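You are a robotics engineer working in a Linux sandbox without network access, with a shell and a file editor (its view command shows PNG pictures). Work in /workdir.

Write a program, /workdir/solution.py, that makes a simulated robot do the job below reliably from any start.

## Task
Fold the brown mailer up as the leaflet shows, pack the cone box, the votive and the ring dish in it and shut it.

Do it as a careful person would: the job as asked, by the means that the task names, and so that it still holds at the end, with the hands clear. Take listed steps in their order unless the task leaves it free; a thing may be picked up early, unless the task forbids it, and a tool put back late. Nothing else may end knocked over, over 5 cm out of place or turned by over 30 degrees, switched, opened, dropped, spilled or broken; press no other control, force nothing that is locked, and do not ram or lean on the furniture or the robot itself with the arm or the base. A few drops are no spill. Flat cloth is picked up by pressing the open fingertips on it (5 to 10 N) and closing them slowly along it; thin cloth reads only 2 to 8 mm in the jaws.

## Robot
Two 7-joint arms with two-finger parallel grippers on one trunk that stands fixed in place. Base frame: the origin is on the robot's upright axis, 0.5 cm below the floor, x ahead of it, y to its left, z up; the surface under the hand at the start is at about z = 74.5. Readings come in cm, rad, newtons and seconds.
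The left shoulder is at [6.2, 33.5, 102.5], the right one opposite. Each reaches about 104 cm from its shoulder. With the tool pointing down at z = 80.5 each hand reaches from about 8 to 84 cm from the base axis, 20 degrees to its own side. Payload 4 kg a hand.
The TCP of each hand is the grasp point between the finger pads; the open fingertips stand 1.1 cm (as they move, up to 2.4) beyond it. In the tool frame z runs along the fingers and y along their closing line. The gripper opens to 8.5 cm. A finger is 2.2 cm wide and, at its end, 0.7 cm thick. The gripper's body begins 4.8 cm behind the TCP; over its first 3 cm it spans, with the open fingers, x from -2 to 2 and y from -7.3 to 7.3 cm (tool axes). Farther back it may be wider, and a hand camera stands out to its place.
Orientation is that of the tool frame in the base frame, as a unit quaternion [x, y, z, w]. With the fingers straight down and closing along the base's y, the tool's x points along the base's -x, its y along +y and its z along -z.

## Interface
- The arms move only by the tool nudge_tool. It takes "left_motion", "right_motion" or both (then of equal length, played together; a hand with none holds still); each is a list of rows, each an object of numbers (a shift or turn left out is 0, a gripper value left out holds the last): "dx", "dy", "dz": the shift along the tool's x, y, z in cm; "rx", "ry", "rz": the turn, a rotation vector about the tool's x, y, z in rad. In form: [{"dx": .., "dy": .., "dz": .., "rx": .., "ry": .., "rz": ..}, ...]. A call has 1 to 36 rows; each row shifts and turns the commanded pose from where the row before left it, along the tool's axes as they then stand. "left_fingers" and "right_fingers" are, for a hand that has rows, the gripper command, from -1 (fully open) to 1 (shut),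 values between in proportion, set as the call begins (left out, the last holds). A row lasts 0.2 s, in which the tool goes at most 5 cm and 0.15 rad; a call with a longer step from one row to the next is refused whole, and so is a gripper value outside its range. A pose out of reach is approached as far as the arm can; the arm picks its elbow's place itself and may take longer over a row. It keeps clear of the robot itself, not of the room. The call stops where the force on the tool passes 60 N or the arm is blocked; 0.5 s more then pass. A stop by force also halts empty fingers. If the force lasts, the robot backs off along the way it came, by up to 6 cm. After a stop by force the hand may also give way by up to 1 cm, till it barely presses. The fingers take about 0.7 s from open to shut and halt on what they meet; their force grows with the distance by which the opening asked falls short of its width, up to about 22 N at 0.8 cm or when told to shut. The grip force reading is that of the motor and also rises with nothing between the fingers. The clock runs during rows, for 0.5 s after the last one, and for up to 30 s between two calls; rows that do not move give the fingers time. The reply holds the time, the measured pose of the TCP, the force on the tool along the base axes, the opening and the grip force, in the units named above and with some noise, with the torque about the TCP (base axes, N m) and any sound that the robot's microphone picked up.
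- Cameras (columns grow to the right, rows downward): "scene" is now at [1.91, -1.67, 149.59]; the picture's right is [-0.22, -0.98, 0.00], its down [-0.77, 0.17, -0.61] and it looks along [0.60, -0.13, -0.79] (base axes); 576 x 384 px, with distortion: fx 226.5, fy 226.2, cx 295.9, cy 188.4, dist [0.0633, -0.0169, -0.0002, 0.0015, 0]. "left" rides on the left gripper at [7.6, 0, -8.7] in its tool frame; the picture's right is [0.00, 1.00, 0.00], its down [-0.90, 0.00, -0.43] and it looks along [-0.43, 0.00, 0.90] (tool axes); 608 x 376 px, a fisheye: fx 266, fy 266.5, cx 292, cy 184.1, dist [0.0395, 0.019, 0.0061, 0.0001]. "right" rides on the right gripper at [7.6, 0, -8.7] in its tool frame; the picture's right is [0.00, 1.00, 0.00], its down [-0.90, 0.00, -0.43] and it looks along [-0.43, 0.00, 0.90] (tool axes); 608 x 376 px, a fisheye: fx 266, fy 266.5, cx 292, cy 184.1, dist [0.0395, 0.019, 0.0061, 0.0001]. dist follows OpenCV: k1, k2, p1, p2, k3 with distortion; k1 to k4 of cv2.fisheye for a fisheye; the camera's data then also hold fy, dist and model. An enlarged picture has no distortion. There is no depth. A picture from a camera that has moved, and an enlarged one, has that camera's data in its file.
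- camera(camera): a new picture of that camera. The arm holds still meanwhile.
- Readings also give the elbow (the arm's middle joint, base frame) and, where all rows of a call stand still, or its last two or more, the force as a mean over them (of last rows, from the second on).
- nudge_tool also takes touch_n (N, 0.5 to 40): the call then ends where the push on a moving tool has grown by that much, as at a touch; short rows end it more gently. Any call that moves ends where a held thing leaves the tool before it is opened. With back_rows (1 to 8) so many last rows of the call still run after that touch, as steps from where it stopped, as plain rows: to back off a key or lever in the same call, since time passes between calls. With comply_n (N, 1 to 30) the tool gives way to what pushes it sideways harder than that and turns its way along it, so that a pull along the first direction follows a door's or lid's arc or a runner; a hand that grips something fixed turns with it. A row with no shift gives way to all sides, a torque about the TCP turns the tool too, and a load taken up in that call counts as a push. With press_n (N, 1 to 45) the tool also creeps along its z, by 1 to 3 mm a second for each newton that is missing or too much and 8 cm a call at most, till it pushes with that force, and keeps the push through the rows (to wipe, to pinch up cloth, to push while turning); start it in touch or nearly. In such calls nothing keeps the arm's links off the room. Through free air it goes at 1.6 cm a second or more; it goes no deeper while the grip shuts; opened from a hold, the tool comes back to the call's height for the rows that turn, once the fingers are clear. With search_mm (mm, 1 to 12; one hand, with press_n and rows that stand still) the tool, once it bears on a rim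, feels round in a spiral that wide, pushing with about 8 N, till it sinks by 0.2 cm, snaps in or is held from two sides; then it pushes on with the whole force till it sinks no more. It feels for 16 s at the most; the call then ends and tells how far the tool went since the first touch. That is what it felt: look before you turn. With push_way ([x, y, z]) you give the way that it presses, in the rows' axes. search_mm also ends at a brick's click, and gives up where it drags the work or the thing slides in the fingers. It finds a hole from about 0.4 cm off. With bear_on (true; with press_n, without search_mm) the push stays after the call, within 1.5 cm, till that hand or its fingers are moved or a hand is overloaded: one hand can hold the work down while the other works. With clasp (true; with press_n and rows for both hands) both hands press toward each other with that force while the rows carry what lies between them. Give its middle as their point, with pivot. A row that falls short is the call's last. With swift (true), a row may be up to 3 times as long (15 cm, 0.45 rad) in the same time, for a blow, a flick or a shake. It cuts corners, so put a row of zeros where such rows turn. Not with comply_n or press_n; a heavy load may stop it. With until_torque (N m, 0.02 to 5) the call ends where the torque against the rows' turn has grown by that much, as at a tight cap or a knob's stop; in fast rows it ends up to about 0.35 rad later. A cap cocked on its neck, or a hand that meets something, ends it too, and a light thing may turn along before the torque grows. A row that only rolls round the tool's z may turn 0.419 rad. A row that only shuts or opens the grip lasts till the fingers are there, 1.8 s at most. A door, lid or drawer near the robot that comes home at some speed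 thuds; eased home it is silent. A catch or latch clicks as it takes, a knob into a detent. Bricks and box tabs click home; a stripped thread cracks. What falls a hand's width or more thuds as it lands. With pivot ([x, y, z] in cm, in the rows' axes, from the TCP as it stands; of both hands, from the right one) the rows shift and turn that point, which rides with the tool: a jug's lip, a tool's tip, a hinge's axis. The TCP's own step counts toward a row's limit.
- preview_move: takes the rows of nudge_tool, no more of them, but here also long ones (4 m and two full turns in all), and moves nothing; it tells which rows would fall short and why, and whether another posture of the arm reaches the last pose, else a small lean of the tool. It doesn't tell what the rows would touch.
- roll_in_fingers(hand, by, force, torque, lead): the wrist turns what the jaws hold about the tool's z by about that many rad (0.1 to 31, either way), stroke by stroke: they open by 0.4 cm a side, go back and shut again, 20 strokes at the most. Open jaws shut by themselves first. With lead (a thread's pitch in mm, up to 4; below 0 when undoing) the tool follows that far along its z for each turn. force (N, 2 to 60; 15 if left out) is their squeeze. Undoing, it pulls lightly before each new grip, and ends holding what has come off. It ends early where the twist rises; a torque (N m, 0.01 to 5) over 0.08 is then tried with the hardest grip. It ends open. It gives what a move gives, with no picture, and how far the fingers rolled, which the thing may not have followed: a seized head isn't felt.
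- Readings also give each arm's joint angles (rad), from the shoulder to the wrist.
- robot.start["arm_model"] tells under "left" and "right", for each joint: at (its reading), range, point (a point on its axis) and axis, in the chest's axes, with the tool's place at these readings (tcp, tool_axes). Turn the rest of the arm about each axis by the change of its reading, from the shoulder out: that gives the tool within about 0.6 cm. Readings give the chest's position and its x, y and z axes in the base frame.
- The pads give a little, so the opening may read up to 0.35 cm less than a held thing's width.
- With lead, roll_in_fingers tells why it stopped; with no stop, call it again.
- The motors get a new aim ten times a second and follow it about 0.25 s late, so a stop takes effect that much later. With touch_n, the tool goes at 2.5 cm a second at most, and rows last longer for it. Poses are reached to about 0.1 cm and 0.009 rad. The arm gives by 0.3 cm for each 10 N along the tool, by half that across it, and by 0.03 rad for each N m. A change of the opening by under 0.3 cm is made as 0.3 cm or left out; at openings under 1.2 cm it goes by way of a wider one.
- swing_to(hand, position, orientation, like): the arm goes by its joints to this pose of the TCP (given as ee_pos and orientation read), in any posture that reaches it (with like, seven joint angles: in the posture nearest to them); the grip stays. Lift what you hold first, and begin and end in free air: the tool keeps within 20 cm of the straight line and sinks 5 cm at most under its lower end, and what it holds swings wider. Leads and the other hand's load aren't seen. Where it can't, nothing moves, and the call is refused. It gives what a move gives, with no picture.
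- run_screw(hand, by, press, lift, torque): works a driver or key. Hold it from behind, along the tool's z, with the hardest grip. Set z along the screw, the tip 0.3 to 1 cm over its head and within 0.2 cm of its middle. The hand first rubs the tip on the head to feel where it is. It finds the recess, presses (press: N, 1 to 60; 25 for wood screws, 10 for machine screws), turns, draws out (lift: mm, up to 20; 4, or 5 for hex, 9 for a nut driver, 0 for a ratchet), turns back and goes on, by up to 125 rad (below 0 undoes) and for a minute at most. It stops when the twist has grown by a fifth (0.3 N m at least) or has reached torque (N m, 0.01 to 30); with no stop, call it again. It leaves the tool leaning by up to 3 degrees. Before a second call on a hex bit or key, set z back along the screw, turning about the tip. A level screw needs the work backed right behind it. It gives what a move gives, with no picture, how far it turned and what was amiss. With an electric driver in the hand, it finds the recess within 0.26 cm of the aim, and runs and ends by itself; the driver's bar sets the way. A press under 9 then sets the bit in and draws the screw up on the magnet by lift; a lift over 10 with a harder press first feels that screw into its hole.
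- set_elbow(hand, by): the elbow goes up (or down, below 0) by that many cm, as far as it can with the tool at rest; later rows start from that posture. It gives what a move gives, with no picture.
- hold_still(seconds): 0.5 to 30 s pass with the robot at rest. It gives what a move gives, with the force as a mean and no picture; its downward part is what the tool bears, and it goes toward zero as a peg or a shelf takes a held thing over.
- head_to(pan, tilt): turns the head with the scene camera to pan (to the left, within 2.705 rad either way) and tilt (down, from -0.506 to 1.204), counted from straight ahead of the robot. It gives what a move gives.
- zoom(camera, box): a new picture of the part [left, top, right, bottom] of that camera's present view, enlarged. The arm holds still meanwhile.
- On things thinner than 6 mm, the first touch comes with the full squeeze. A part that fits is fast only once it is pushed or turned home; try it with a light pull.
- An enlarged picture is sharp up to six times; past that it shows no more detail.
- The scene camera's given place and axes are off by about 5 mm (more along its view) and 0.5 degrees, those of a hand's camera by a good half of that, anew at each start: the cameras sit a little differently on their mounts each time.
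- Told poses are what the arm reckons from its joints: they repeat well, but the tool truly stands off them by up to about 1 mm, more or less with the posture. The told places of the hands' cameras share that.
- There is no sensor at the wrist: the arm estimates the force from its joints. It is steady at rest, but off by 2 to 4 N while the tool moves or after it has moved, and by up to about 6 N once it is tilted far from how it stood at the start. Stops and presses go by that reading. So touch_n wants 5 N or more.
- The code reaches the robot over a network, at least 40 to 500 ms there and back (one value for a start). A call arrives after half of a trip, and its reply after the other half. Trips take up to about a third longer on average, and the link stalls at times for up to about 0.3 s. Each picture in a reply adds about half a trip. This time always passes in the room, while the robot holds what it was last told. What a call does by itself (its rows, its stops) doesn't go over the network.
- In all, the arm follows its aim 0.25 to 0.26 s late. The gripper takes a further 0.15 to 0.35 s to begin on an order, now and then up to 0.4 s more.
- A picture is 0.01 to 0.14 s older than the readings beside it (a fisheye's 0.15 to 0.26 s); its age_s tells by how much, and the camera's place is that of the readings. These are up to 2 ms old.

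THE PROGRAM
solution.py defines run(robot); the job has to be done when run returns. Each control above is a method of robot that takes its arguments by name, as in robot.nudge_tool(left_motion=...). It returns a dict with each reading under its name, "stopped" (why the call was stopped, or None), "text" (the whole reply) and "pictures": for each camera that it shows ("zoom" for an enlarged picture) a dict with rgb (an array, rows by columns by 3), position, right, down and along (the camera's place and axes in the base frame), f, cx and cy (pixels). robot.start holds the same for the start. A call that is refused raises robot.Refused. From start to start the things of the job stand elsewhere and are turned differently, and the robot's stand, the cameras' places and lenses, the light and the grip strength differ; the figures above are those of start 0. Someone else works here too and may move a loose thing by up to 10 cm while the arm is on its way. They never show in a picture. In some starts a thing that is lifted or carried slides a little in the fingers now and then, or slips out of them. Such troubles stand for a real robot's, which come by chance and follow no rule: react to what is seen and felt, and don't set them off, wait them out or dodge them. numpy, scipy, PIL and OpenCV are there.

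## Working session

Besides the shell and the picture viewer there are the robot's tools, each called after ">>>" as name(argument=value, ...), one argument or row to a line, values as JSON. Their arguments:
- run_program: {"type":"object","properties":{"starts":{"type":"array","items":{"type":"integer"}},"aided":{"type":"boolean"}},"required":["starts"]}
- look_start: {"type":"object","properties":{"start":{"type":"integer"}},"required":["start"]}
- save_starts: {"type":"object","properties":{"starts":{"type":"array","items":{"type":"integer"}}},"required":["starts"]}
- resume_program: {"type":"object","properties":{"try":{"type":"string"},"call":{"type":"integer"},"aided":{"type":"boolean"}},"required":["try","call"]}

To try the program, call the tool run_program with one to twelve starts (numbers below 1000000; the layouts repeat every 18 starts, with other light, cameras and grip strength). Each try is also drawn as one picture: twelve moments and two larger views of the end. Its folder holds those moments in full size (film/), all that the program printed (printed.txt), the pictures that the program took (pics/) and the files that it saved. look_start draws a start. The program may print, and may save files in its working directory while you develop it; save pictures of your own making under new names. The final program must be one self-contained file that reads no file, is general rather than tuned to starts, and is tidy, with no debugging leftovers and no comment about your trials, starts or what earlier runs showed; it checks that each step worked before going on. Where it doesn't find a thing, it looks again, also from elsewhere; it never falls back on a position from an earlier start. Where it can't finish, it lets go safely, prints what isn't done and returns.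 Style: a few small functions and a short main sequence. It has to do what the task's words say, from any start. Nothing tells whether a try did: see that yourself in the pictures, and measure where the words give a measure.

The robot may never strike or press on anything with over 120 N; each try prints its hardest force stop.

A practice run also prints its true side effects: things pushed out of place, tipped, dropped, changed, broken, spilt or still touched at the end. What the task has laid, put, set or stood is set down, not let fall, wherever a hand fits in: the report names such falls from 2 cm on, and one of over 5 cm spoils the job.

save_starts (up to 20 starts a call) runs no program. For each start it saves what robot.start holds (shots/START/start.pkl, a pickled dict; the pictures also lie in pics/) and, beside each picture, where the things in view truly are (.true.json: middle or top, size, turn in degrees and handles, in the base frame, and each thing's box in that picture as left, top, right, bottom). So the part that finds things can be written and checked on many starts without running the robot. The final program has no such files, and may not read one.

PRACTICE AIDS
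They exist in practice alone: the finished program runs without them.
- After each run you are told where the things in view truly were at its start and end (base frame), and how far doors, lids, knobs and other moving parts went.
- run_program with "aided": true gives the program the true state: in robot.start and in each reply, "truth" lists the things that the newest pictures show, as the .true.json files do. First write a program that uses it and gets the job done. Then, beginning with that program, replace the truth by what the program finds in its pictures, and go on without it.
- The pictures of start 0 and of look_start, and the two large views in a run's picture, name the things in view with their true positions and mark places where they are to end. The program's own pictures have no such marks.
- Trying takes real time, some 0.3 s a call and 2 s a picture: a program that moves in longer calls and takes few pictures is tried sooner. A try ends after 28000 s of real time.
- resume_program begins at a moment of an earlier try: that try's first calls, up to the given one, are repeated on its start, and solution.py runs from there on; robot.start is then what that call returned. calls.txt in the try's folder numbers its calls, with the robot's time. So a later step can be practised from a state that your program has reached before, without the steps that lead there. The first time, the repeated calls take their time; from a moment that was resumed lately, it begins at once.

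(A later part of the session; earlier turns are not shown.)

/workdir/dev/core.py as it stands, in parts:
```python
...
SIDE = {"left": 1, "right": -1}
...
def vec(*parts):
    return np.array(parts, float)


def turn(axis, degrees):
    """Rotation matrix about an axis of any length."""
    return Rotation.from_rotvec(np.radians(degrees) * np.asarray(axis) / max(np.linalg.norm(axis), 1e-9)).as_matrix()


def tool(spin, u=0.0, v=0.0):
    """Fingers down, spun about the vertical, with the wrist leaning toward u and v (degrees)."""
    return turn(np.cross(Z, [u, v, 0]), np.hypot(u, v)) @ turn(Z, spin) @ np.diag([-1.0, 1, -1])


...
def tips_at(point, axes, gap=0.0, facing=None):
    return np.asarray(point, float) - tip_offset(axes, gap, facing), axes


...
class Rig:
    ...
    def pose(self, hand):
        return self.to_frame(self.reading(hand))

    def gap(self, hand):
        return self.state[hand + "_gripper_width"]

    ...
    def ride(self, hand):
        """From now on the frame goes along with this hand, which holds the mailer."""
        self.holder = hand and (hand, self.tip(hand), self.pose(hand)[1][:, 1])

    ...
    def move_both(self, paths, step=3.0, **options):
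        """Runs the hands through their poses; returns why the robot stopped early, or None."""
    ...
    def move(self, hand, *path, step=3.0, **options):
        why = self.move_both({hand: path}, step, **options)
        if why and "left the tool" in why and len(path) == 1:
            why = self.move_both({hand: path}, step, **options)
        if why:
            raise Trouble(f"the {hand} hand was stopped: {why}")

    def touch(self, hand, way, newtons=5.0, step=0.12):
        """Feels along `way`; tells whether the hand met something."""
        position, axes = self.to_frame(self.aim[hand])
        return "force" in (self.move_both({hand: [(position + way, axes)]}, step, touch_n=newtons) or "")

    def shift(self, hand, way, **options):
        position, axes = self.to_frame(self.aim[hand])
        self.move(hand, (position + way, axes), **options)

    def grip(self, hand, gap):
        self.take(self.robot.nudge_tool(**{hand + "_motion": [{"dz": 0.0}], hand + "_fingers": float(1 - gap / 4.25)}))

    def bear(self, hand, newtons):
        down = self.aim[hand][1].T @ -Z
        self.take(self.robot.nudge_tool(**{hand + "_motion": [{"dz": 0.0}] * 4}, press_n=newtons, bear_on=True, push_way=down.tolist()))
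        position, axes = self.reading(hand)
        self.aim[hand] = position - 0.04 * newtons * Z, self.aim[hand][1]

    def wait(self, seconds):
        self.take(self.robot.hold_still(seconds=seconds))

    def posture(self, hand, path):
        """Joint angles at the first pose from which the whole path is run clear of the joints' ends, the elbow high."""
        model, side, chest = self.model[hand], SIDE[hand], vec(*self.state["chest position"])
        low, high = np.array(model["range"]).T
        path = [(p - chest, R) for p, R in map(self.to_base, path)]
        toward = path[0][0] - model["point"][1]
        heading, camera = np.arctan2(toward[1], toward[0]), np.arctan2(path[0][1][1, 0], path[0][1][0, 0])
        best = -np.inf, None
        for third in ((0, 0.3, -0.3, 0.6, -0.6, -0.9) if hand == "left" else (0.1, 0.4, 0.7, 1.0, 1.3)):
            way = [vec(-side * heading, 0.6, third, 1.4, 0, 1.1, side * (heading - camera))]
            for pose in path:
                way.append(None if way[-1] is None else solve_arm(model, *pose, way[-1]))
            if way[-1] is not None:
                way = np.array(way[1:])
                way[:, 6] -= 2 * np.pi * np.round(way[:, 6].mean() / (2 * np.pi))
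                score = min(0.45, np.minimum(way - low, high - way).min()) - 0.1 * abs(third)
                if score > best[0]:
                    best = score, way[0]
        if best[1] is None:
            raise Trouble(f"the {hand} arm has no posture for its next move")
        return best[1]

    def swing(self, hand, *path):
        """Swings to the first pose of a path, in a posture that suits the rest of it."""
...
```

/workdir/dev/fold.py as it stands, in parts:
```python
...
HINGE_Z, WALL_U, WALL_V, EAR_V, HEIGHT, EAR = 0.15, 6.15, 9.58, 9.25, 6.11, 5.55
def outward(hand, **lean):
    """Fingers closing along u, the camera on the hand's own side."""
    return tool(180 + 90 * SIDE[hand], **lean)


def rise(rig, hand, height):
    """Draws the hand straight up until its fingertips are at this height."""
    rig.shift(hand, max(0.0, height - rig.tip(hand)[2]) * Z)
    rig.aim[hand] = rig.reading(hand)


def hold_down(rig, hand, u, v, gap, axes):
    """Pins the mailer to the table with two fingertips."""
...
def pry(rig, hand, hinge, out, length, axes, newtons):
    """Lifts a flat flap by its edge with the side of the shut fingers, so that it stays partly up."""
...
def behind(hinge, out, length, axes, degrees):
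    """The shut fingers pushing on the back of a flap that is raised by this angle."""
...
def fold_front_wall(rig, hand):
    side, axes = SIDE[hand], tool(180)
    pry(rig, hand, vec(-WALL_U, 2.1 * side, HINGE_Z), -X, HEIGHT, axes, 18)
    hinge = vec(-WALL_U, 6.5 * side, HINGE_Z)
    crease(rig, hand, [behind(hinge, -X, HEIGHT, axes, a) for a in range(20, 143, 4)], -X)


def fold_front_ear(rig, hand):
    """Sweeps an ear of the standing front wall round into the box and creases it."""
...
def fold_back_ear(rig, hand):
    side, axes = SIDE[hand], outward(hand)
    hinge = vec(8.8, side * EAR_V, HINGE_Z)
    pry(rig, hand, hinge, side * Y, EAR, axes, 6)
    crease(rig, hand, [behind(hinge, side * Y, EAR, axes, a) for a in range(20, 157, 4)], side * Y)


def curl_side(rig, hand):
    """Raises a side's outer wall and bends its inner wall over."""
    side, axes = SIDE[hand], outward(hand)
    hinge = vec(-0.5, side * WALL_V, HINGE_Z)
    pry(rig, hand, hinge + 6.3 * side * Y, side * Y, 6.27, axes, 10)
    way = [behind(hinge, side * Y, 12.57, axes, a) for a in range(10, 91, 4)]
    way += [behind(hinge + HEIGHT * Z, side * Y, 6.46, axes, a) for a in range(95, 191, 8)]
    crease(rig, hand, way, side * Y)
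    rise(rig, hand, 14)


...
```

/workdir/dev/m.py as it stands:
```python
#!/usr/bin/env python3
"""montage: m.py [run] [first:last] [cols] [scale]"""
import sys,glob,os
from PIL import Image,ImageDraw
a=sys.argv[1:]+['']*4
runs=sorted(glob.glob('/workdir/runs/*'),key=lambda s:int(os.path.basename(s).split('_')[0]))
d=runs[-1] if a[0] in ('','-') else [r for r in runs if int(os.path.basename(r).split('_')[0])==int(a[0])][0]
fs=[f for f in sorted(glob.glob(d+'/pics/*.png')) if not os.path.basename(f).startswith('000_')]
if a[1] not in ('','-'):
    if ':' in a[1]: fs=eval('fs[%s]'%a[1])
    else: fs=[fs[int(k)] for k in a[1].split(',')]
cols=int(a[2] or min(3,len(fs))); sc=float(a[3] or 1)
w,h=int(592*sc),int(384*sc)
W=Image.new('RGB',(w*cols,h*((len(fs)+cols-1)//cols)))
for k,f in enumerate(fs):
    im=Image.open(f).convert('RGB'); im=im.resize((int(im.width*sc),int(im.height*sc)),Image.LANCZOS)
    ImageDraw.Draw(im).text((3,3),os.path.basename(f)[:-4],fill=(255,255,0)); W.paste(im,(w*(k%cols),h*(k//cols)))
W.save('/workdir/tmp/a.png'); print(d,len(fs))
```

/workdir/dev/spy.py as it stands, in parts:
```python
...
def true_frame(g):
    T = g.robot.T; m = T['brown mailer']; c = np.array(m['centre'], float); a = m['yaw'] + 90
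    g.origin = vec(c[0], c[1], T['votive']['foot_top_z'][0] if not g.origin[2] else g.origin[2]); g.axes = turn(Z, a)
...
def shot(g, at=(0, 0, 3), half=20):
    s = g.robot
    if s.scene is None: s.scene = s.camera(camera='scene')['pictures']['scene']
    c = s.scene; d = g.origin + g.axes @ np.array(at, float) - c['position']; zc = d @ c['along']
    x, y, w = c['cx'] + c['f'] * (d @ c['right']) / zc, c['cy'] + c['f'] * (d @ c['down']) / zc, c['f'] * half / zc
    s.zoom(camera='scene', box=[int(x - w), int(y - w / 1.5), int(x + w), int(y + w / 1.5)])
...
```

```bash
cd /workdir
python3 - <<'EOF'
import re
s=open('dev/fold.py').read()
i=s.index('def curl_side')
s=s[:i]+'''def pinch_front_wall(rig, hand):
    """Holds the front wall upright between the fingers, their tips pressed on the floor."""
    side = SIDE[hand]
    axes = outward(hand, v=15 * side)
    way = [tips_at((u, 3 * side, z), axes, 0.3) for u, z in ((-7.1, 10), (-7.1, 5), (-WALL_U, 1.3))]
    rig.grip(hand, 4)
    rig.swing(hand, *way)
    rig.move(hand, *way)
    rig.grip(hand, 1.6)
    rig.touch(hand, -1.5 * Z)
    rig.grip(hand, 0)
    rig.bear(hand, 30)
    rig.ride(hand)


def let_go(rig, hand, gap=None, height=12):
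    rig.ride(None)
    if gap:
        rig.move(hand, rig.pose(hand))
        rig.grip(hand, gap)
    rise(rig, hand, height)


def pry_side(rig, hand):
    side = SIDE[hand]
    pry(rig, hand, vec(-0.5, side * (WALL_V + 6.3), HINGE_Z), side * Y, 6.27, outward(hand), 10)
    rise(rig, hand, 10)


def raise_back_wall(rig, hand):
    """Takes the back wall by its ear, stands it up and keeps hold of it."""
    def grasp(degrees):
        point = vec(WALL_U, SIDE[hand] * EAR_V, HINGE_Z) + turn(Y, -degrees) @ vec(2.6, 0, 4.0)
        axes = tool(0, u=30 - degrees / 3)
        return point - 0.5 * axes[:, 2], axes

    over = grasp(0)[0] + 8 * Z, grasp(0)[1]
    rig.grip(hand, 3)
    rig.swing(hand, over, grasp(0), grasp(88))
    rig.move(hand, grasp(0))
    rig.grip(hand, 0)
    for b in (0,22,44,66): rig.move(hand, *[grasp(a) for a in range(b+2, b+23, 2)])
    rig.bear(hand, 30)


def curl_side(rig, hand):
    """Stands a side's outer wall up and bends the narrow strip on top of it over."""
    side, axes = SIDE[hand], tool(0)
    hinge = vec(0.5, side * WALL_V, HINGE_Z)
    way = [behind(hinge, side * Y, 12.57, outward(hand), a) for a in range(10, 60, 4)]
    start = way[0][0] + 1.4 * side * Y, way[0][1]
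    rig.grip(hand, 0)
    rig.swing(hand, (start[0] + 9 * Z, start[1]), *way)
    rig.move(hand, start, *way)


def lock_side(rig, hand, spin):
    pass
'''
open('dev/fold.py','w').write(s)
s=open('dev/core.py').read()
s=s.replace('''        why = self.move_both({hand: path}, step, **options)
        if why and "left the tool" in why and len(path) == 1:
            why = self.move_both({hand: path}, step, **options)
        if why:
''','''        why = self.move_both({hand: path}, step, **options)
        for _ in range(3):
            if why and "left the tool" in why:
                path = path[np.argmin([np.linalg.norm(p - self.pose(hand)[0]) for p, _ in path]):]
                why = self.move_both({hand: path}, step, **options)
        if why:
''')
s=s.replace("min(0.45, np.minimum","min(0.2, np.minimum")
open('dev/core.py','w').write(s)
EOF
cat > dev/t1.py <<'EOF'
def trial(g):
    hold_down(g, 'right', 7.5, -1.5, 8, outward('right', v=-20))
    fold_front_wall(g,'left')
    fold_front_ear(g, 'left')
    fold_back_ear(g,'left')
    pry_side(g,'left')
    let_go(g,'right'); g.move('right',tips_at((5,-18,14),outward('right')))
    hold_down(g, 'left', 7.5, 1.5, 8, outward('left', v=20))
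    fold_back_ear(g,'right')
    let_go(g,'left')
    g.wait(0.5); true_frame(g)
    pinch_front_wall(g,'left')
    raise_back_wall(g,'right')
    let_go(g,'left',4)
    g.shift('left',12*Y)
    g.robot.camera(camera='left')
    shot(g)
EOF
dev/b t1
```

```text
(no output)
```

>>> run_program(
  starts=[0],
  aided=true,
)

```text
start 0: the program ran to its end; ended at 269 s after 109 calls; force stops 0; side effects: mailer is still touched; mailer lid is still touched; mailer right dust is still touched; mailer right back ear is still touched; mailer right side is still touched; picture: runs/037_start0/film.png
truly, at the start (base frame, cm): brown mailer middle [46.7, -16.1, 74.7], turned -86.0 degrees; cone box middle [60.7, -36.4, 75.5], turned -120.0 degrees; brown mailer inside top [47.1, -16.1, 74.8], turned -86.0 degrees; votive middle [53.0, 10.9, 75.6], turned -176.0 degrees; ring dish middle [70.8, -34.3, 75.4], turned 152.0 degrees; drain pin middle [47.6, 18.8, 77.3], turned -89.0 degrees; drain pin middle [42.8, 18.7, 77.3], turned -89.0 degrees; brown mailer left inner wall middle [45.2, 3.2, 74.7], turned to 0.0 degrees (shut 90.0, open 0.0); drain pin middle [52.4, 18.9, 77.3], turned -89.0 degrees; brown mailer left wall top middle [45.5, -0.1, 74.7], turned to 0.0 degrees (shut 90.0, open 0.0); pin block middle [47.6, 18.8, 75.6], turned -89.0 degrees; brown mailer left outer wall middle [45.7, -3.5, 74.7], turned to 0.0 degrees (shut 90.0, open 0.0); brown mailer left back ear middle [54.8, -3.5, 74.7], turned to 0.0 degrees (shut 90.0, open 0.0); brown mailer left front ear middle [36.7, -4.8, 74.7], turned to -0.0 degrees (shut 90.0, open 0.0); brown mailer right inner wall middle [48.1, -35.4, 74.7], turned to 0.0 degrees (shut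 90.0, open 0.0); planter core middle [45.4, 26.2, 76.7], turned 91.0 degrees
truly, at the end (base frame, cm): brown mailer middle [47.2, -16.5, 74.7], turned -90.0 degrees; cone box middle [60.7, -36.4, 75.5], turned -120.0 degrees; brown mailer inside top [47.6, -16.5, 74.8], turned -90.0 degrees; votive middle [53.0, 10.9, 75.6], turned -176.0 degrees; ring dish middle [70.8, -34.3, 75.4], turned 152.0 degrees; brown mailer right back ear middle [50.7, -25.8, 77.7], turned to 89.6 degrees (shut 90.0, open 0.0); brown mailer right outer wall middle [47.1, -29.2, 74.7], turned to 0.6 degrees (shut 90.0, open 0.0); brown mailer right wall top middle [47.1, -32.6, 74.7], turned to 0.0 degrees (shut 90.0, open 0.0); brown mailer back wall middle [53.5, -16.6, 77.7], turned to 86.8 degrees (shut 90.0, open 0.0); brown mailer right front ear middle [40.4, -28.5, 77.5], turned to -1.2 degrees (shut 90.0, open 0.0); brown mailer right lid wing middle [55.9, -27.3, 86.4], turned to -1.7 degrees (shut 90.0, open 0.0); brown mailer right inner wall middle [47.1, -35.9, 74.8], turned to -0.0 degrees (shut 90.0, open 0.0); brown mailer left front ear middle [43.2, -7.2, 78.1], turned to 88.1 degrees (shut 90.0, open 0.0); brown mailer front wall middle [40.4, -16.5, 77.6], turned to 79.1 degrees (shut 90.0, open 0.0); brown mailer lid middle [55.8, -16.6, 86.4], turned to -17.7 degrees (shut 90.0, open 0.0); brown mailer left inner wall middle [47.2, 2.5, 76.1], turned to 24.3 degrees (shut 90.0, open 0.0)
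truly, parts that move: brown mailer left inner wall turns from 90 (shut) to 0 (open) degrees: 0 at the start, 0 to 50.8 on the way, 24.3 at the end; brown mailer left wall top turns from 90 (shut) to 0 (open) degrees: 0 at the start, 0 to 11.5 on the way, 0.5 at the end; brown mailer left outer wall turns from 90 (shut) to 0 (open) degrees: 0 at the start, 0 to 1.2 on the way, 0.8 at the end; brown mailer left back ear turns from 90 (shut) to 0 (open) degrees: 0 at the start, 0 to 154.8 on the way, 90.9 at the end; brown mailer left front ear turns from 90 (shut) to 0 (open) degrees: -0 at the start, -2.5 to 151 on the way, 88.1 at the end; brown mailer right inner wall turns from 90 (shut) to 0 (open) degrees: 0 at the start, 0 to 0 on the way, -0 at the end; brown mailer back wall turns from 90 (shut) to 0 (open) degrees: -0 at the start, -0 to 86.8 on the way, 86.8 at the end; brown mailer right back ear turns from 90 (shut) to 0 (open) degrees: 0 at the start, 0 to 155.6 on the way, 89.6 at the end
```

```bash
cd /workdir && dev/k | grep -v '^  edge' | tail -50; dev/m.py - - 2
```

```text
/workdir/runs/037_start0
1 hold_down G r[-2.1,-25.2,31.9]w8.05 F[0,0,0] M=0.0,0.0,0.2y0t0
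14 pry  l[-13.2,2.0,0.0]w0.00 F[-14,3,4] M=0.2,0.0,0.2y0t0
16 pry  l[-10.0,2.1,5.2]w0.00 F[-11,4,6] fw=58 M=0.5,0.0,0.2y0t0
17 pry W l[-10.3,1.9,5.2]w0.00 F[-11,4,6] r[7.6,-1.5,0.4]w8.67 F[-1,-0,39] M=0.2,-0.2,0.2y0t0
18 pry  l[-14.3,2.1,2.1]w0.00 F[-0,1,-1] fw=29
19 crease  l[-3.7,6.4,3.7]w0.00 F[-4,2,3] fw=135 lfe=-1
20 crease W l[-3.6,6.5,3.7]w0.00 F[-4,1,3] r[7.6,-1.5,0.4]w8.67 F[-1,-1,39] fw=136 lfe=-2 M=0.2,0.0,0.2y0t0
21 crease  l[-11.1,6.5,4.3]w0.00 F[1,0,-1] fw=79 lfe=-1
26 fold_front_ear  l[-5.7,13.9,1.9]w0.00 F[-2,2,-1] fw=80 lfe=23
27 fold_front_ear  l[-2.9,12.3,2.0]w0.00 F[-2,2,-0] fw=83 lfe=63
28 fold_front_ear  l[-1.7,9.3,1.9]w0.00 F[0,2,-1] fw=80 lfe=103
29 fold_front_ear  l[-2.2,7.2,1.8]w0.00 F[0,3,-1] fw=78 lfe=131
30 fold_front_ear  l[-3.1,5.9,1.9]w0.00 F[1,1,-2] fw=74 lfe=151
31 fold_front_ear W l[-3.1,5.9,1.9]w0.00 F[1,1,-2] r[7.6,-1.5,0.4]w8.67 F[-1,-0,39] fw=72
32 fold_front_ear  l[-3.1,12.6,1.9]w0.00 F[0,1,-0] lfe=88
34 fold_front_ear  l[-7.4,5.9,4.9]w0.00 F[-2,1,-0] fw=88
35 fold_front_ear  l[-9.9,6.0,5.0]w0.00 F[1,0,-1] fw=79
44 pry  l[8.7,13.3,4.5]w0.00 F[-1,2,-1] lbe=60
46 pry  l[8.7,16.9,2.0]w0.00 F[-1,1,0] lbe=30
47 crease  l[8.8,6.5,2.1]w0.00 F[1,2,0] lbe=155
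49 crease  l[8.7,14.0,3.8]w0.00 F[0,1,-1] lbe=91
59 pry  l[-0.5,20.4,5.2]w0.00 F[-1,8,4] liw=49 lwt=12
60 pry W l[-0.4,20.3,5.2]w0.00 F[-0,7,4] r[7.6,-1.5,0.4]w8.67 F[-1,-1,39] liw=51 lwt=11 M=0.2,0.0,0.2y-1t0
61 pry  l[-0.5,24.2,2.2]w0.00 F[-0,0,-1] liw=24 lwt=1
   ! stopped in row 2 (right hand): the held thing left the tool; the commanded pose is now the measured one
72 pry S r[8.8,-16.9,10.0]w0.00 F[-2,-1,0] M=0.2,0.0,0.2y0t0
76 pry  r[8.8,-16.1,-0.1]w0.00 F[-1,-3,5] M=0.2,0.0,0.2y-1t0
78 pry  r[8.8,-13.6,4.8]w0.00 F[-1,-6,5] rbe=57
80 pry  r[8.8,-17.0,2.0]w0.00 F[-0,-1,1] rbe=28
81 crease  r[8.7,-6.4,2.0]w0.00 F[0,-1,2] rbe=156
82 crease W l[7.7,1.6,0.6]w8.67 F[-8,10,39] r[8.7,-6.4,2.1]w0.00 F[0,-1,2] rbe=155
83 crease  r[8.7,-13.9,3.8]w0.00 F[-0,1,2] rbe=91
   ! stopped in row 2 (left hand): the held thing left the tool; the commanded pose is now the measured one
88 pinch_front_wall G l[7.4,1.3,9.3]w4.00 F[-0,1,-1] M=0.0,0.0,0.2y0t0
89 pinch_front_wall S l[-7.2,3.1,10.2]w4.05 F[-0,2,-1] rfe=-1
91 pinch_front_wall G l[-6.1,2.9,1.3]w1.65 F[-1,0,-1] fw=83
93 pinch_front_wall G l[-6.1,2.9,0.6]w0.27 F[-0,1,0] fw=89
94 pinch_front_wall P l[-6.1,2.9,0.6]w0.32 F[-7,10,30] fw=90 M=0.2,0.0,0.2y0t0
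96 raise_back_wall S r[7.8,-9.3,10.5]w3.00 F[1,1,2] fw=89 lwt=0
98 raise_back_wall G r[7.8,-9.3,2.5]w0.32 F[-0,-3,1] rbe=90
99 raise_back_wall  r[7.0,-9.6,3.2]w0.32 F[11,-5,-0] bw=6 fw=92 low=1 row=1 M=0.0,-0.2,0.5y-1t3
100 raise_back_wall  r[5.9,-9.9,3.4]w0.41 F[20,-9,3] bw=18 rbe=91 M=-0.2,-0.5,0.5y-3t3
101 raise_back_wall  r[4.5,-9.8,2.7]w0.35 F[16,-10,3] bw=43 fw=90 rbe=90 M=0.0,-0.2,0.2y-3t0
102 raise_back_wall  r[3.3,-9.8,1.8]w0.32 F[10,-9,10] bw=67
103 raise_back_wall P r[2.8,-9.8,0.7]w0.32 F[0,-9,24] bw=83 rbe=89 rlw=-2
104 let_go  l[-6.1,2.9,0.5]w0.35 F[-2,4,11] bw=85 rbe=90
105 let_go G l[-6.1,2.8,0.3]w4.13 F[-1,0,4] bw=86 fw=79
106 rise  l[-6.0,2.9,11.6]w4.00 F[-0,0,-1] l=-15 M=0.0,-0.2,0.2y-2t0
107 trial  l[-6.1,14.9,11.6]w4.00 F[0,0,-1] bw=87 l=-17
/workdir/runs/037_start0 2
```

```bash
cd /workdir
cat > dev/t2.py <<'EOF'
def curl_side(rig, hand):
    side, axes = SIDE[hand], outward(hand)
    hinge = vec(0, side * WALL_V, HINGE_Z)
    way = [behind(hinge, side * Y, 12.57, axes, a) for a in range(10, 75, 4)]
    start = way[0][0] + 1.4 * side * Y, way[0][1]
    rig.grip(hand, 0)
    rig.swing(hand, (start[0] + 9 * Z, start[1]), *way)
    rig.move(hand, start, *way)
    for v,z in ((11.5,8),(10,7.9),(9,7.9),(8,7.8),(7,7.3),(6,6.8),(5.5,6),(5.5,5.2)):
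        rig.move(hand, tips_at((0,side*v,z),axes,0,-side*Y),step=0.5)
    rig.wait(4)
    rise(rig,hand,14)
def lock_side(rig, hand, spin):
    side, axes = SIDE[hand], tool(spin)
    def finger(v, z):
        return tips_at((0.5, side * v, z), axes, rig.gap(hand), side * Y)
    rig.grip(hand, 5.8)
    rig.swing(hand, finger(17, 14), finger(5, 2.5))
    rig.move(hand, finger(17, 8.3))
    for p in ((12,8.3),(8,7.8),(6,7.3),(4.6,6.5),(4.6,5),(4.6,3.5)):
        rig.move(hand, finger(*p), step=0.6)
    rig.grip(hand, 4)
    rig.move(hand, finger(6.0, 1.8), step=0.4)
    rig.grip(hand, 2.5)
    rig.move(hand, finger(7.5, 1.4), step=0.4)
    rig.grip(hand, 1.5)
    rig.move(hand, finger(8.5, 1.4), step=0.4)
    rig.grip(hand, 0)
    rig.wait(1)
    rig.grip(hand, 3)
    rise(rig, hand, 12)
def trial(g):
    g.wait(0.5); true_frame(g); g.ride('right')
    curl_side(g,'left')
    lock_side(g,'left',0)
    g.wait(1)
EOF
dev/b t2 107
```

```text
(no output)
```

>>> resume_program(
  try="037_start0",
  call=107,
  aided=true,
)

```text
start 0: the program ran to its end; ended at 339 s after 34 calls; force stops 0; side effects: mailer is still touched; mailer lid is still touched; mailer right dust is still touched; mailer right back ear is still touched; mailer right side is still touched; picture: runs/038_start0/film.png
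truly, at the start (base frame, cm): brown mailer middle [46.7, -16.1, 74.7], turned -86.0 degrees; cone box middle [60.7, -36.4, 75.5], turned -120.0 degrees; brown mailer inside top [47.1, -16.1, 74.8], turned -86.0 degrees; votive middle [53.0, 10.9, 75.6], turned -176.0 degrees; ring dish middle [70.8, -34.3, 75.4], turned 152.0 degrees; drain pin middle [47.6, 18.8, 77.3], turned -89.0 degrees; drain pin middle [42.8, 18.7, 77.3], turned -89.0 degrees; brown mailer left inner wall middle [45.2, 3.2, 74.7], turned to 0.0 degrees (shut 90.0, open 0.0); drain pin middle [52.4, 18.9, 77.3], turned -89.0 degrees; brown mailer left wall top middle [45.5, -0.1, 74.7], turned to 0.0 degrees (shut 90.0, open 0.0); pin block middle [47.6, 18.8, 75.6], turned -89.0 degrees; brown mailer left outer wall middle [45.7, -3.5, 74.7], turned to 0.0 degrees (shut 90.0, open 0.0); brown mailer left back ear middle [54.8, -3.5, 74.7], turned to 0.0 degrees (shut 90.0, open 0.0); brown mailer left front ear middle [36.7, -4.8, 74.7], turned to -0.0 degrees (shut 90.0, open 0.0); brown mailer right inner wall middle [48.1, -35.4, 74.7], turned to 0.0 degrees (shut 90.0, open 0.0); planter core middle [45.4, 26.2, 76.7], turned 91.0 degrees
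truly, at the end (base frame, cm): brown mailer middle [47.1, -16.3, 74.7], turned -89.0 degrees; cone box middle [60.7, -36.4, 75.5], turned -120.0 degrees; brown mailer inside top [47.5, -16.3, 74.8], turned -89.0 degrees; votive middle [53.0, 10.9, 75.6], turned -176.0 degrees; ring dish middle [70.8, -34.3, 75.4], turned 152.0 degrees; brown mailer right back ear middle [50.8, -25.5, 77.7], turned to 89.2 degrees (shut 90.0, open 0.0); brown mailer right outer wall middle [47.2, -28.9, 74.7], turned to 0.1 degrees (shut 90.0, open 0.0); brown mailer right wall top middle [47.3, -32.3, 74.7], turned to 0.0 degrees (shut 90.0, open 0.0); brown mailer left lid wing middle [55.8, -5.5, 86.4], turned to 0.2 degrees (shut 90.0, open 0.0); brown mailer back wall middle [53.4, -16.2, 77.7], turned to 86.8 degrees (shut 90.0, open 0.0); brown mailer left inner wall middle [46.9, -2.1, 79.9], turned to 92.6 degrees (shut 90.0, open 0.0); brown mailer right front ear middle [40.5, -28.3, 77.5], turned to -1.2 degrees (shut 90.0, open 0.0); brown mailer right inner wall middle [47.3, -35.6, 74.7], turned to -0.0 degrees (shut 90.0, open 0.0); brown mailer right lid wing middle [56.1, -26.9, 86.4], turned to -1.7 degrees (shut 90.0, open 0.0); brown mailer left back ear middle [50.6, -6.9, 77.7], turned to 88.4 degrees (shut 90.0, open 0.0); brown mailer left front ear middle [43.0, -7.0, 78.1], turned to 88.2 degrees (shut 90.0, open 0.0)
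truly, parts that move: brown mailer left inner wall turns from 90 (shut) to 0 (open) degrees: 0 at the start, 0 to 154.7 on the way, 92.6 at the end; brown mailer left wall top turns from 90 (shut) to 0 (open) degrees: 0 at the start, -0.1 to 19.5 on the way, 17.2 at the end; brown mailer left outer wall turns from 90 (shut) to 0 (open) degrees: 0 at the start, 0 to 53.9 on the way, 9 at the end; brown mailer left back ear turns from 90 (shut) to 0 (open) degrees: 0 at the start, 0 to 154.8 on the way, 88.4 at the end; brown mailer left front ear turns from 90 (shut) to 0 (open) degrees: -0 at the start, -2.5 to 151 on the way, 88.2 at the end; brown mailer right inner wall turns from 90 (shut) to 0 (open) degrees: 0 at the start, 0 to 0 on the way, -0 at the end; brown mailer back wall turns from 90 (shut) to 0 (open) degrees: -0 at the start, -0 to 87 on the way, 86.8 at the end; brown mailer right back ear turns from 90 (shut) to 0 (open) degrees: 0 at the start, 0 to 155.6 on the way, 89.2 at the end
```

```bash
cd /workdir && dev/l
```

```text
/workdir/runs/038_start0
108 trial W l[-6.4,15.1,11.6]w4.00 F[0,-0,-1] r[3.1,-9.4,0.3]w0.32 F[0,-9,30] bw=87 fw=79 lfe=88 liw=24 l=-18 rbe=90 rfe=-1 rlw=-2 M=0.0,0.0,0.2y0t0
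109 curl_side G l[-6.4,15.0,11.4]w0.00 F[-0,0,-1]
110 curl_side S l[0.0,24.3,9.6]w0.00 F[-1,-1,0]
111 curl_side  l[0.0,14.2,10.8]w0.00 F[-2,3,-0] liw=46 low=46 lwt=11 rbe=89
112 curl_side  l[0.0,12.6,8.1]w0.00 F[1,2,0] lbe=91 liw=83 low=37 lwt=13
113 curl_side  l[0.0,11.1,8.0]w0.00 F[-1,2,0] liw=88 low=46
114 curl_side  l[0.0,10.1,8.0]w0.00 F[-0,2,0] liw=91 low=51 lwt=12
115 curl_side  l[0.0,9.1,7.8]w0.00 F[-1,2,1] liw=95 low=54 lwt=10
116 curl_side  l[0.0,8.1,7.4]w0.00 F[-1,4,1] liw=104 low=42 lwt=9
117 curl_side  l[0.0,7.1,7.0]w0.00 F[0,1,-1] liw=54 low=24 lwt=0
118 curl_side  l[0.1,6.6,6.1]w0.00 F[-1,2,0]
119 curl_side  l[0.0,6.6,5.3]w0.00 F[0,2,0]
120 curl_side W l[0.0,6.5,5.3]w0.00 F[-0,2,0] r[3.2,-9.3,0.2]w0.32 F[2,-7,29]
121 rise  l[0.0,6.6,14.0]w0.00 F[-0,2,-2] l=-19
122 lock_side G l[0.0,6.5,14.4]w5.83 F[-1,2,-1]
123 lock_side S l[0.5,19.9,14.0]w5.83 F[0,1,-1] M=0.0,0.0,0.2y1t0
124 lock_side  l[0.5,20.0,8.3]w5.83 F[0,1,-1] low=20 lwt=1
125 lock_side  l[0.4,15.0,8.3]w5.83 F[0,2,-0]
126 lock_side  l[0.5,11.0,7.8]w5.89 F[0,2,1] liw=86 low=18 lwt=5
127 lock_side  l[0.5,9.0,7.4]w5.89 F[0,3,0] liw=100 low=21 lwt=7
128 lock_side  l[0.4,7.6,6.5]w5.89 F[0,2,0] liw=113 low=25 lwt=8
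129 lock_side  l[0.5,7.7,5.0]w5.83 F[1,1,1] liw=128 low=17
130 lock_side  l[0.5,7.6,3.5]w5.83 F[0,0,2] liw=142 low=13
131 lock_side G l[0.5,7.6,3.2]w4.08 F[0,2,1] lfe=89 liw=147 low=25
132 lock_side  l[0.5,8.1,1.8]w4.05 F[1,-0,3] lfe=88 liw=155 low=12 lwt=13
133 lock_side G l[0.4,8.2,1.6]w2.57 F[0,1,1] liw=154 low=19 lwt=16
134 lock_side  l[0.5,8.9,1.5]w2.51 F[-1,-1,1] low=10 lwt=18
135 lock_side G l[0.5,8.9,1.4]w1.57 F[1,1,1] low=17 lwt=20
136 lock_side  l[0.5,9.3,1.4]w1.51 F[-0,-1,0] low=12 lwt=19
137 lock_side G l[0.5,9.4,1.4]w0.32 F[1,-1,-0] lbe=88 low=18
138 lock_side W l[0.5,9.3,1.4]w0.32 F[0,-1,-1] r[3.2,-9.4,0.2]w0.27 F[3,-4,29]
139 lock_side G l[0.5,9.4,1.5]w3.00 F[1,0,1] low=9 lwt=17
140 rise  l[0.4,9.4,11.9]w3.00 F[0,1,-1] liw=93
141 trial W l[0.4,9.3,11.8]w3.00 F[0,2,-0] r[3.2,-9.3,0.2]w0.27 F[2,-4,29]
```

```bash
cd /workdir && sed -i 's/range(10, 75, 4)/range(10, 95, 4)/; s/((11.5,8),(10,7.9)/((10,7.9)/' dev/t2.py && dev/b t2 107
```

```text
(no output)
```

>>> resume_program(
  try="037_start0",
  call=107,
  aided=true,
)

```text
start 0: the program ran to its end; ended at 339 s after 34 calls; force stops 0; side effects: mailer is still touched; mailer lid is still touched; mailer right dust is still touched; mailer right back ear is still touched; mailer right side is still touched; picture: runs/039_start0/film.png
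truly, at the start (base frame, cm): brown mailer middle [46.7, -16.1, 74.7], turned -86.0 degrees; cone box middle [60.7, -36.4, 75.5], turned -120.0 degrees; brown mailer inside top [47.1, -16.1, 74.8], turned -86.0 degrees; votive middle [53.0, 10.9, 75.6], turned -176.0 degrees; ring dish middle [70.8, -34.3, 75.4], turned 152.0 degrees; drain pin middle [47.6, 18.8, 77.3], turned -89.0 degrees; drain pin middle [42.8, 18.7, 77.3], turned -89.0 degrees; brown mailer left inner wall middle [45.2, 3.2, 74.7], turned to 0.0 degrees (shut 90.0, open 0.0); drain pin middle [52.4, 18.9, 77.3], turned -89.0 degrees; brown mailer left wall top middle [45.5, -0.1, 74.7], turned to 0.0 degrees (shut 90.0, open 0.0); pin block middle [47.6, 18.8, 75.6], turned -89.0 degrees; brown mailer left outer wall middle [45.7, -3.5, 74.7], turned to 0.0 degrees (shut 90.0, open 0.0); brown mailer left back ear middle [54.8, -3.5, 74.7], turned to 0.0 degrees (shut 90.0, open 0.0); brown mailer left front ear middle [36.7, -4.8, 74.7], turned to -0.0 degrees (shut 90.0, open 0.0); brown mailer right inner wall middle [48.1, -35.4, 74.7], turned to 0.0 degrees (shut 90.0, open 0.0); planter core middle [45.4, 26.2, 76.7], turned 91.0 degrees
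truly, at the end (base frame, cm): brown mailer middle [47.1, -15.0, 74.8], turned -91.0 degrees; cone box middle [60.7, -36.4, 75.5], turned -120.0 degrees; brown mailer inside top [47.5, -15.0, 74.9], turned -91.0 degrees; votive middle [53.0, 10.9, 75.6], turned -176.0 degrees; ring dish middle [70.8, -34.3, 75.4], turned 152.0 degrees; brown mailer right back ear middle [50.6, -24.6, 77.8], turned to 85.4 degrees (shut 90.0, open 0.0); brown mailer left inner wall middle [47.4, -2.8, 82.7], turned to 70.8 degrees (shut 90.0, open 0.0); brown mailer right outer wall middle [46.8, -27.6, 74.7], turned to 0.7 degrees (shut 90.0, open 0.0); brown mailer right wall top middle [46.7, -31.0, 74.7], turned to 0.7 degrees (shut 90.0, open 0.0); brown mailer left wall top middle [47.4, -1.3, 79.9], turned to 2.0 degrees (shut 90.0, open 0.0); brown mailer left lid wing middle [56.2, -4.6, 86.7], turned to 0.2 degrees (shut 90.0, open 0.0); brown mailer left front ear middle [43.3, -5.5, 78.3], turned to 84.5 degrees (shut 90.0, open 0.0); brown mailer left back ear middle [51.0, -5.9, 78.0], turned to 90.7 degrees (shut 90.0, open 0.0); brown mailer back wall middle [53.5, -15.2, 77.8], turned to 84.9 degrees (shut 90.0, open 0.0); brown mailer left outer wall middle [47.4, -3.5, 77.3], turned to 49.8 degrees (shut 90.0, open 0.0); brown mailer right front ear middle [40.1, -26.9, 77.5], turned to -1.1 degrees (shut 90.0, open 0.0)
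truly, parts that move: brown mailer left inner wall turns from 90 (shut) to 0 (open) degrees: 0 at the start, 0 to 123.3 on the way, 70.8 at the end; brown mailer left wall top turns from 90 (shut) to 0 (open) degrees: 0 at the start, -0.6 to 13.7 on the way, 2 at the end; brown mailer left outer wall turns from 90 (shut) to 0 (open) degrees: 0 at the start, 0 to 90.4 on the way, 49.8 at the end; brown mailer left back ear turns from 90 (shut) to 0 (open) degrees: 0 at the start, 0 to 90.9 on the way, 90.7 at the end; brown mailer left front ear turns from 90 (shut) to 0 (open) degrees: -0 at the start, -0 to 90.3 on the way, 84.5 at the end; brown mailer right inner wall turns from 90 (shut) to 0 (open) degrees: 0 at the start, 0 to 0 on the way, 0 at the end; brown mailer right back ear turns from 90 (shut) to 0 (open) degrees: 89.8 at the start, 85.4 to 89.8 on the way, 85.4 at the end; brown mailer right outer wall turns from 90 (shut) to 0 (open) degrees: 0.7 at the start, 0 to 0.9 on the way, 0.7 at the end
```

```bash
cd /workdir && dev/l
```

```text
/workdir/runs/039_start0
108 trial W l[-6.4,15.1,11.6]w4.00 F[0,-0,-1] r[3.1,-9.4,0.3]w0.32 F[0,-9,30] bw=87 fw=79 lfe=88 liw=24 l=-18 rbe=90 rfe=-1 M=0.0,0.0,0.2y0t0
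109 curl_side G l[-6.4,15.0,11.4]w0.00 F[-0,0,-1]
110 curl_side S l[0.0,24.2,9.6]w0.00 F[-1,-0,0]
111 curl_side  l[0.0,10.1,11.5]w0.00 F[0,2,0] liw=43 low=69 lwt=10
112 curl_side  l[0.0,11.1,7.9]w0.00 F[-2,1,4] lbe=91 liw=75 low=60 lwt=13 rbe=89
113 curl_side  l[0.1,10.1,7.9]w0.00 F[0,3,1] liw=76 low=68
114 curl_side  l[0.0,9.1,7.8]w0.00 F[1,1,2] low=76 lwt=11
115 curl_side  l[0.0,8.1,7.3]w0.00 F[1,1,1] liw=82 low=83
116 curl_side  l[0.0,7.1,7.0]w0.00 F[-1,3,3] lfe=90 liw=80 low=90
117 curl_side  l[0.0,6.5,6.2]w0.00 F[0,2,5] liw=103 lwt=14
118 curl_side  l[0.0,6.5,5.4]w0.00 F[-1,0,4] lfe=89 liw=120 low=89 lwt=13
119 curl_side W l[0.0,6.5,5.3]w0.00 F[-1,-0,3] r[3.2,-9.3,0.2]w0.27 F[2,-7,28] liw=123 lwt=12
120 rise  l[-0.1,6.6,13.9]w0.00 F[1,1,-1] liw=71 lwt=2 l=-19
121 lock_side G l[-0.1,6.6,14.3]w5.83 F[-0,1,-1] lfe=88
122 lock_side S l[0.5,19.9,13.9]w5.83 F[0,2,-1] M=0.0,0.0,0.2y1t0
123 lock_side  l[0.5,19.9,8.3]w5.83 F[-0,0,-0] low=50
124 lock_side  l[0.5,14.8,8.3]w5.83 F[-1,2,-0] liw=75 low=55
125 lock_side  l[0.4,10.8,7.8]w5.83 F[0,2,0] liw=85 low=77 lwt=4
126 lock_side  l[0.5,8.8,7.3]w5.83 F[0,2,-0] liw=92 low=80 lwt=5
127 lock_side  l[0.5,7.4,6.5]w5.89 F[1,3,1] liw=96 low=84
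128 lock_side  l[0.4,7.5,5.0]w5.91 F[1,2,-0] liw=103 low=82 lwt=6
129 lock_side  l[0.4,7.4,3.5]w5.91 F[-1,1,2] liw=102 low=83
130 lock_side G l[0.4,7.5,3.5]w5.91 F[1,2,1] liw=105 low=82 lwt=3
131 lock_side  l[0.4,7.9,3.1]w5.91 F[-2,-7,17] lfe=87 liw=113 low=79 lwt=0
132 lock_side G l[0.4,7.8,3.0]w5.89 F[-2,-9,16] liw=114 low=80 lwt=1
133 lock_side  l[0.5,8.4,2.7]w5.67 F[3,-21,9] bw=86 fw=81 lwt=3 rbe=88 M=0.0,0.5,0.2y0t0
134 lock_side G l[0.8,7.9,2.6]w5.67 F[3,-21,9] fw=82 M=0.2,0.0,0.2y-1t0
135 lock_side  l[0.6,8.9,2.5]w5.56 F[8,-30,4] liw=115 lwt=4 rbe=86 M=0.0,1.0,0.2y-1t0
136 lock_side G l[1.2,8.1,2.5]w5.56 F[7,-30,4] lfe=88 M=0.5,0.2,0.2y-2t0
137 lock_side W l[1.2,8.1,2.5]w5.56 F[7,-29,4] r[3.2,-9.4,0.2]w0.32 F[-6,14,31] low=79
138 lock_side G l[1.2,7.9,2.6]w5.59 F[1,-1,-1] fw=84 liw=119 low=80 lwt=-1
139 rise  l[0.9,10.5,10.7]w4.59 F[-1,1,-1] bw=85 lfe=84 liw=71 low=50 lwt=2 rbe=85 row=1 rwt=1 M=0.5,0.0,0.2y-3t1
   ! stopped in row 4 (left hand): the held thing left the tool; the commanded pose is now the measured one
140 rise  l[1.1,10.6,10.4]w3.00 F[1,1,-1] M=0.5,0.2,0.2y-3t1
141 trial W l[1.0,10.6,10.4]w3.00 F[1,2,-1] r[3.2,-9.4,0.2]w0.32 F[-2,7,29]
```

```bash
cd /workdir
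cat > dev/t2.py <<'EOF'
def curl_side(rig, hand):
    side, axes = SIDE[hand], outward(hand)
    hinge = vec(0, side * WALL_V, HINGE_Z)
    def finger(v,z): return tips_at((0,side*v,z),axes,0,-side*Y)
    way = [behind(hinge, side * Y, np.interp(a,[70,100],[12.57,11.7]), axes, a) for a in range(10, 111, 4)]
    start = way[0][0] + 1.4 * side * Y, way[0][1]
    rig.grip(hand, 0)
    rig.swing(hand, (start[0] + 9 * Z, start[1]), *way)
    rig.move(hand, start, *way)
    rig.wait(4)
    rig.move(hand,finger(11,11.2),finger(17,10),finger(17,8.3))
    for p in ((13,8.3),(10,7.9),(9,7.9),(8,7.8),(7,7.3),(6,6.8),(5.5,6),(5.5,5.4)):
        rig.move(hand, finger(*p),step=0.5)
    rig.wait(4)
    rise(rig,hand,14)
def lock_side(rig, hand, spin):
    side, axes = SIDE[hand], tool(spin)
    def finger(v, z):
        return tips_at((0.5, side * v, z), axes, rig.gap(hand), side * Y)
    rig.grip(hand, 4.4)
    rig.swing(hand, finger(15, 14), finger(5, 2.5))
    rig.move(hand, finger(15, 8.0))
    for p in ((10,8),(8,7.8),(6,7.3),(5.6,6.5),(5.5,5),(5.5,3.5)):
        rig.move(hand, finger(*p), step=0.6)
    rig.grip(hand, 3.4)
    rig.move(hand, finger(6.4, 2.2), step=0.4)
    rig.grip(hand, 2.4)
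    rig.move(hand, finger(7.4, 1.4), step=0.4)
    rig.grip(hand, 1.5)
    rig.move(hand, finger(8.3, 1.4), step=0.4)
    rig.grip(hand, 0)
    rig.wait(1)
    rig.grip(hand, 3)
    rise(rig, hand, 12)
def trial(g):
    g.wait(0.5); true_frame(g); g.ride('right')
    curl_side(g,'left')
    lock_side(g,'left',0)
    g.wait(1)
EOF
dev/b t2 107
```

```text
(no output)
```

>>> resume_program(
  try="037_start0",
  call=107,
  aided=true,
)

```text
start 0: the program ran to its end; ended at 352 s after 38 calls; force stops 0; side effects: mailer is still touched; mailer lid is still touched; mailer right dust is still touched; mailer right back ear is still touched; mailer right side is still touched; picture: runs/040_start0/film.png
truly, at the start (base frame, cm): brown mailer middle [46.7, -16.1, 74.7], turned -86.0 degrees; cone box middle [60.7, -36.4, 75.5], turned -120.0 degrees; brown mailer inside top [47.1, -16.1, 74.8], turned -86.0 degrees; votive middle [53.0, 10.9, 75.6], turned -176.0 degrees; ring dish middle [70.8, -34.3, 75.4], turned 152.0 degrees; drain pin middle [47.6, 18.8, 77.3], turned -89.0 degrees; drain pin middle [42.8, 18.7, 77.3], turned -89.0 degrees; brown mailer left inner wall middle [45.2, 3.2, 74.7], turned to 0.0 degrees (shut 90.0, open 0.0); drain pin middle [52.4, 18.9, 77.3], turned -89.0 degrees; brown mailer left wall top middle [45.5, -0.1, 74.7], turned to 0.0 degrees (shut 90.0, open 0.0); pin block middle [47.6, 18.8, 75.6], turned -89.0 degrees; brown mailer left outer wall middle [45.7, -3.5, 74.7], turned to 0.0 degrees (shut 90.0, open 0.0); brown mailer left back ear middle [54.8, -3.5, 74.7], turned to 0.0 degrees (shut 90.0, open 0.0); brown mailer left front ear middle [36.7, -4.8, 74.7], turned to -0.0 degrees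 (shut 90.0, open 0.0); brown mailer right inner wall middle [48.1, -35.4, 74.7], turned to 0.0 degrees (shut 90.0, open 0.0); planter core middle [45.4, 26.2, 76.7], turned 91.0 degrees
truly, at the end (base frame, cm): brown mailer middle [47.1, -16.3, 74.7], turned -89.0 degrees; cone box middle [60.7, -36.4, 75.5], turned -120.0 degrees; brown mailer inside top [47.5, -16.3, 74.8], turned -89.0 degrees; votive middle [53.0, 10.9, 75.6], turned -176.0 degrees; ring dish middle [70.8, -34.3, 75.4], turned 152.0 degrees; brown mailer right back ear middle [50.8, -25.5, 77.7], turned to 89.3 degrees (shut 90.0, open 0.0); brown mailer right outer wall middle [47.2, -28.9, 74.7], turned to 0.1 degrees (shut 90.0, open 0.0); brown mailer left inner wall middle [46.9, -5.6, 81.5], turned to 70.6 degrees (shut 90.0, open 0.0); brown mailer right wall top middle [47.3, -32.3, 74.7], turned to 0.0 degrees (shut 90.0, open 0.0); brown mailer left lid wing middle [55.8, -5.5, 86.4], turned to 0.2 degrees (shut 90.0, open 0.0); brown mailer back wall middle [53.4, -16.2, 77.7], turned to 86.5 degrees (shut 90.0, open 0.0); brown mailer left wall top middle [46.9, -2.9, 79.9], turned to 32.5 degrees (shut 90.0, open 0.0); brown mailer right front ear middle [40.5, -28.3, 77.5], turned to -1.2 degrees (shut 90.0, open 0.0); brown mailer right inner wall middle [47.3, -35.6, 74.7], turned to -0.0 degrees (shut 90.0, open 0.0); brown mailer left back ear middle [50.5, -7.0, 77.8], turned to 90.0 degrees (shut 90.0, open 0.0); brown mailer left front ear middle [42.9, -7.0, 78.1], turned to 87.7 degrees (shut 90.0, open 0.0)
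truly, parts that move: brown mailer left inner wall turns from 90 (shut) to 0 (open) degrees: 0 at the start, 0 to 121.6 on the way, 70.6 at the end; brown mailer left wall top turns from 90 (shut) to 0 (open) degrees: 0 at the start, 0 to 58.9 on the way, 32.5 at the end; brown mailer left outer wall turns from 90 (shut) to 0 (open) degrees: 0 at the start, 0 to 90.5 on the way, 89.7 at the end; brown mailer left back ear turns from 90 (shut) to 0 (open) degrees: 0 at the start, 0 to 94.1 on the way, 90 at the end; brown mailer left front ear turns from 90 (shut) to 0 (open) degrees: -0 at the start, -0 to 94.3 on the way, 87.7 at the end; brown mailer right inner wall turns from 90 (shut) to 0 (open) degrees: 0 at the start, 0 to 0 on the way, -0 at the end; brown mailer right back ear turns from 90 (shut) to 0 (open) degrees: 89.8 at the start, 89.2 to 89.8 on the way, 89.3 at the end; brown mailer right outer wall turns from 90 (shut) to 0 (open) degrees: 0.7 at the start, 0 to 0.7 on the way, 0.1 at the end
```

```bash
cd /workdir && dev/l
```

```text
/workdir/runs/040_start0
108 trial W l[-6.4,15.1,11.6]w4.00 F[0,-0,-1] r[3.1,-9.4,0.3]w0.32 F[0,-9,30] bw=87 fw=79 lfe=88 liw=24 l=-18 rbe=90 rfe=-1 M=0.0,0.0,0.2y0t0
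109 curl_side G l[-6.4,15.0,11.4]w0.00 F[-0,0,-1]
110 curl_side S l[0.0,24.2,9.6]w0.00 F[-0,-0,-0]
111 curl_side  l[-0.1,7.2,10.1]w0.00 F[-0,2,1] lbe=91 liw=57 low=78 lwt=12 rbe=89
112 curl_side W l[0.0,7.2,10.0]w0.00 F[-0,2,1] r[3.2,-9.3,0.2]w0.32 F[1,-8,29]
113 curl_side  l[-0.1,18.1,8.3]w0.00 F[-0,1,0] liw=31 low=42 lwt=1
114 curl_side  l[0.0,14.1,8.3]w0.00 F[0,2,-0] liw=34 low=59 lwt=2
115 curl_side  l[-0.1,11.1,7.8]w0.00 F[0,3,2] low=82 lwt=3
116 curl_side  l[-0.1,10.1,7.8]w0.00 F[-0,3,1] lfe=90 low=90
117 curl_side  l[0.0,9.3,7.8]w0.00 F[1,5,1] liw=47 lwt=11
118 curl_side  l[0.1,8.2,7.4]w0.00 F[-0,5,4] lbe=93 lfe=91 liw=62 lwt=18
119 curl_side  l[0.1,7.2,7.0]w0.00 F[-1,5,4] liw=71 lwt=20
120 curl_side  l[0.1,6.6,6.4]w0.00 F[2,3,6] lbe=94 lfe=92 liw=70 lwt=42
121 curl_side  l[0.1,6.4,5.7]w0.00 F[0,1,5] lbe=91 lfe=94 lwt=57
122 curl_side W l[0.1,6.4,5.6]w0.00 F[0,1,4] r[3.2,-9.4,0.2]w0.27 F[1,-7,30] lfe=92 low=89 lwt=58
123 rise  l[0.0,6.6,13.7]w0.00 F[-0,1,-2] lfe=88 liw=40 lwt=31 l=-19
124 lock_side G l[-0.1,6.6,13.9]w4.43 F[0,1,-1]
125 lock_side S l[0.5,17.2,14.0]w4.43 F[-0,1,-1] M=0.0,0.0,0.2y1t0
126 lock_side  l[0.5,17.3,8.1]w4.43 F[0,2,1] low=51
127 lock_side  l[0.4,12.2,8.0]w4.43 F[0,1,0] liw=45 low=67 lwt=36
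128 lock_side  l[0.5,10.2,7.8]w4.43 F[1,2,0] liw=46 low=79 lwt=38
129 lock_side  l[0.5,8.3,7.3]w4.43 F[-0,2,0] lfe=89 liw=48 low=88 lwt=40
130 lock_side  l[0.5,7.8,6.5]w4.43 F[-0,2,2] lfe=92 liw=52 low=90 lwt=44
131 lock_side  l[0.5,7.8,5.0]w4.43 F[0,1,1] lfe=94 liw=64 lwt=53
132 lock_side  l[0.5,7.7,3.5]w4.43 F[-3,2,1] liw=77 lwt=56
133 lock_side G l[0.5,7.9,3.4]w3.56 F[-1,2,2] lfe=92 liw=86 lwt=54
134 lock_side  l[0.5,8.0,2.7]w3.43 F[1,1,1] lfe=90 liw=95 low=89 lwt=52
   ! stopped in row 4 (left hand): the held thing left the tool; the commanded pose is now the measured one
135 lock_side  l[0.5,8.1,2.2]w3.40 F[-0,-0,2] lfe=89 liw=99
136 lock_side G l[0.5,8.4,2.1]w2.67 F[-1,2,2] liw=107 lwt=51
137 lock_side  l[0.5,8.4,1.6]w2.43 F[2,-0,0] liw=110 lwt=52
   ! stopped in row 3 (left hand): the held thing left the tool; the commanded pose is now the measured one
138 lock_side  l[0.5,8.6,1.5]w2.40 F[-1,-3,3] liw=111 low=90 lwt=53
139 lock_side G l[0.5,8.8,1.4]w1.65 F[-0,3,-0] lbe=90 lfe=90 liw=117 lwt=54
140 lock_side  l[0.5,8.9,1.4]w1.51 F[-1,-2,-1] liw=118
141 lock_side G l[0.5,9.2,1.4]w0.92 F[0,2,-1] liw=122 lwt=58
142 lock_side W l[0.5,9.2,1.4]w0.92 F[0,3,-1] r[3.2,-9.4,0.2]w0.27 F[1,-6,29] liw=121 lwt=59
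143 lock_side G l[0.5,9.1,1.4]w3.05 F[-1,0,1] bw=86 liw=115 lwt=51
144 rise  l[0.6,9.2,12.0]w3.05 F[0,1,-0] lfe=88 liw=71 lwt=32
145 trial W l[0.5,9.1,12.0]w3.05 F[-0,1,-1] r[3.2,-9.3,0.2]w0.27 F[1,-5,30]
```

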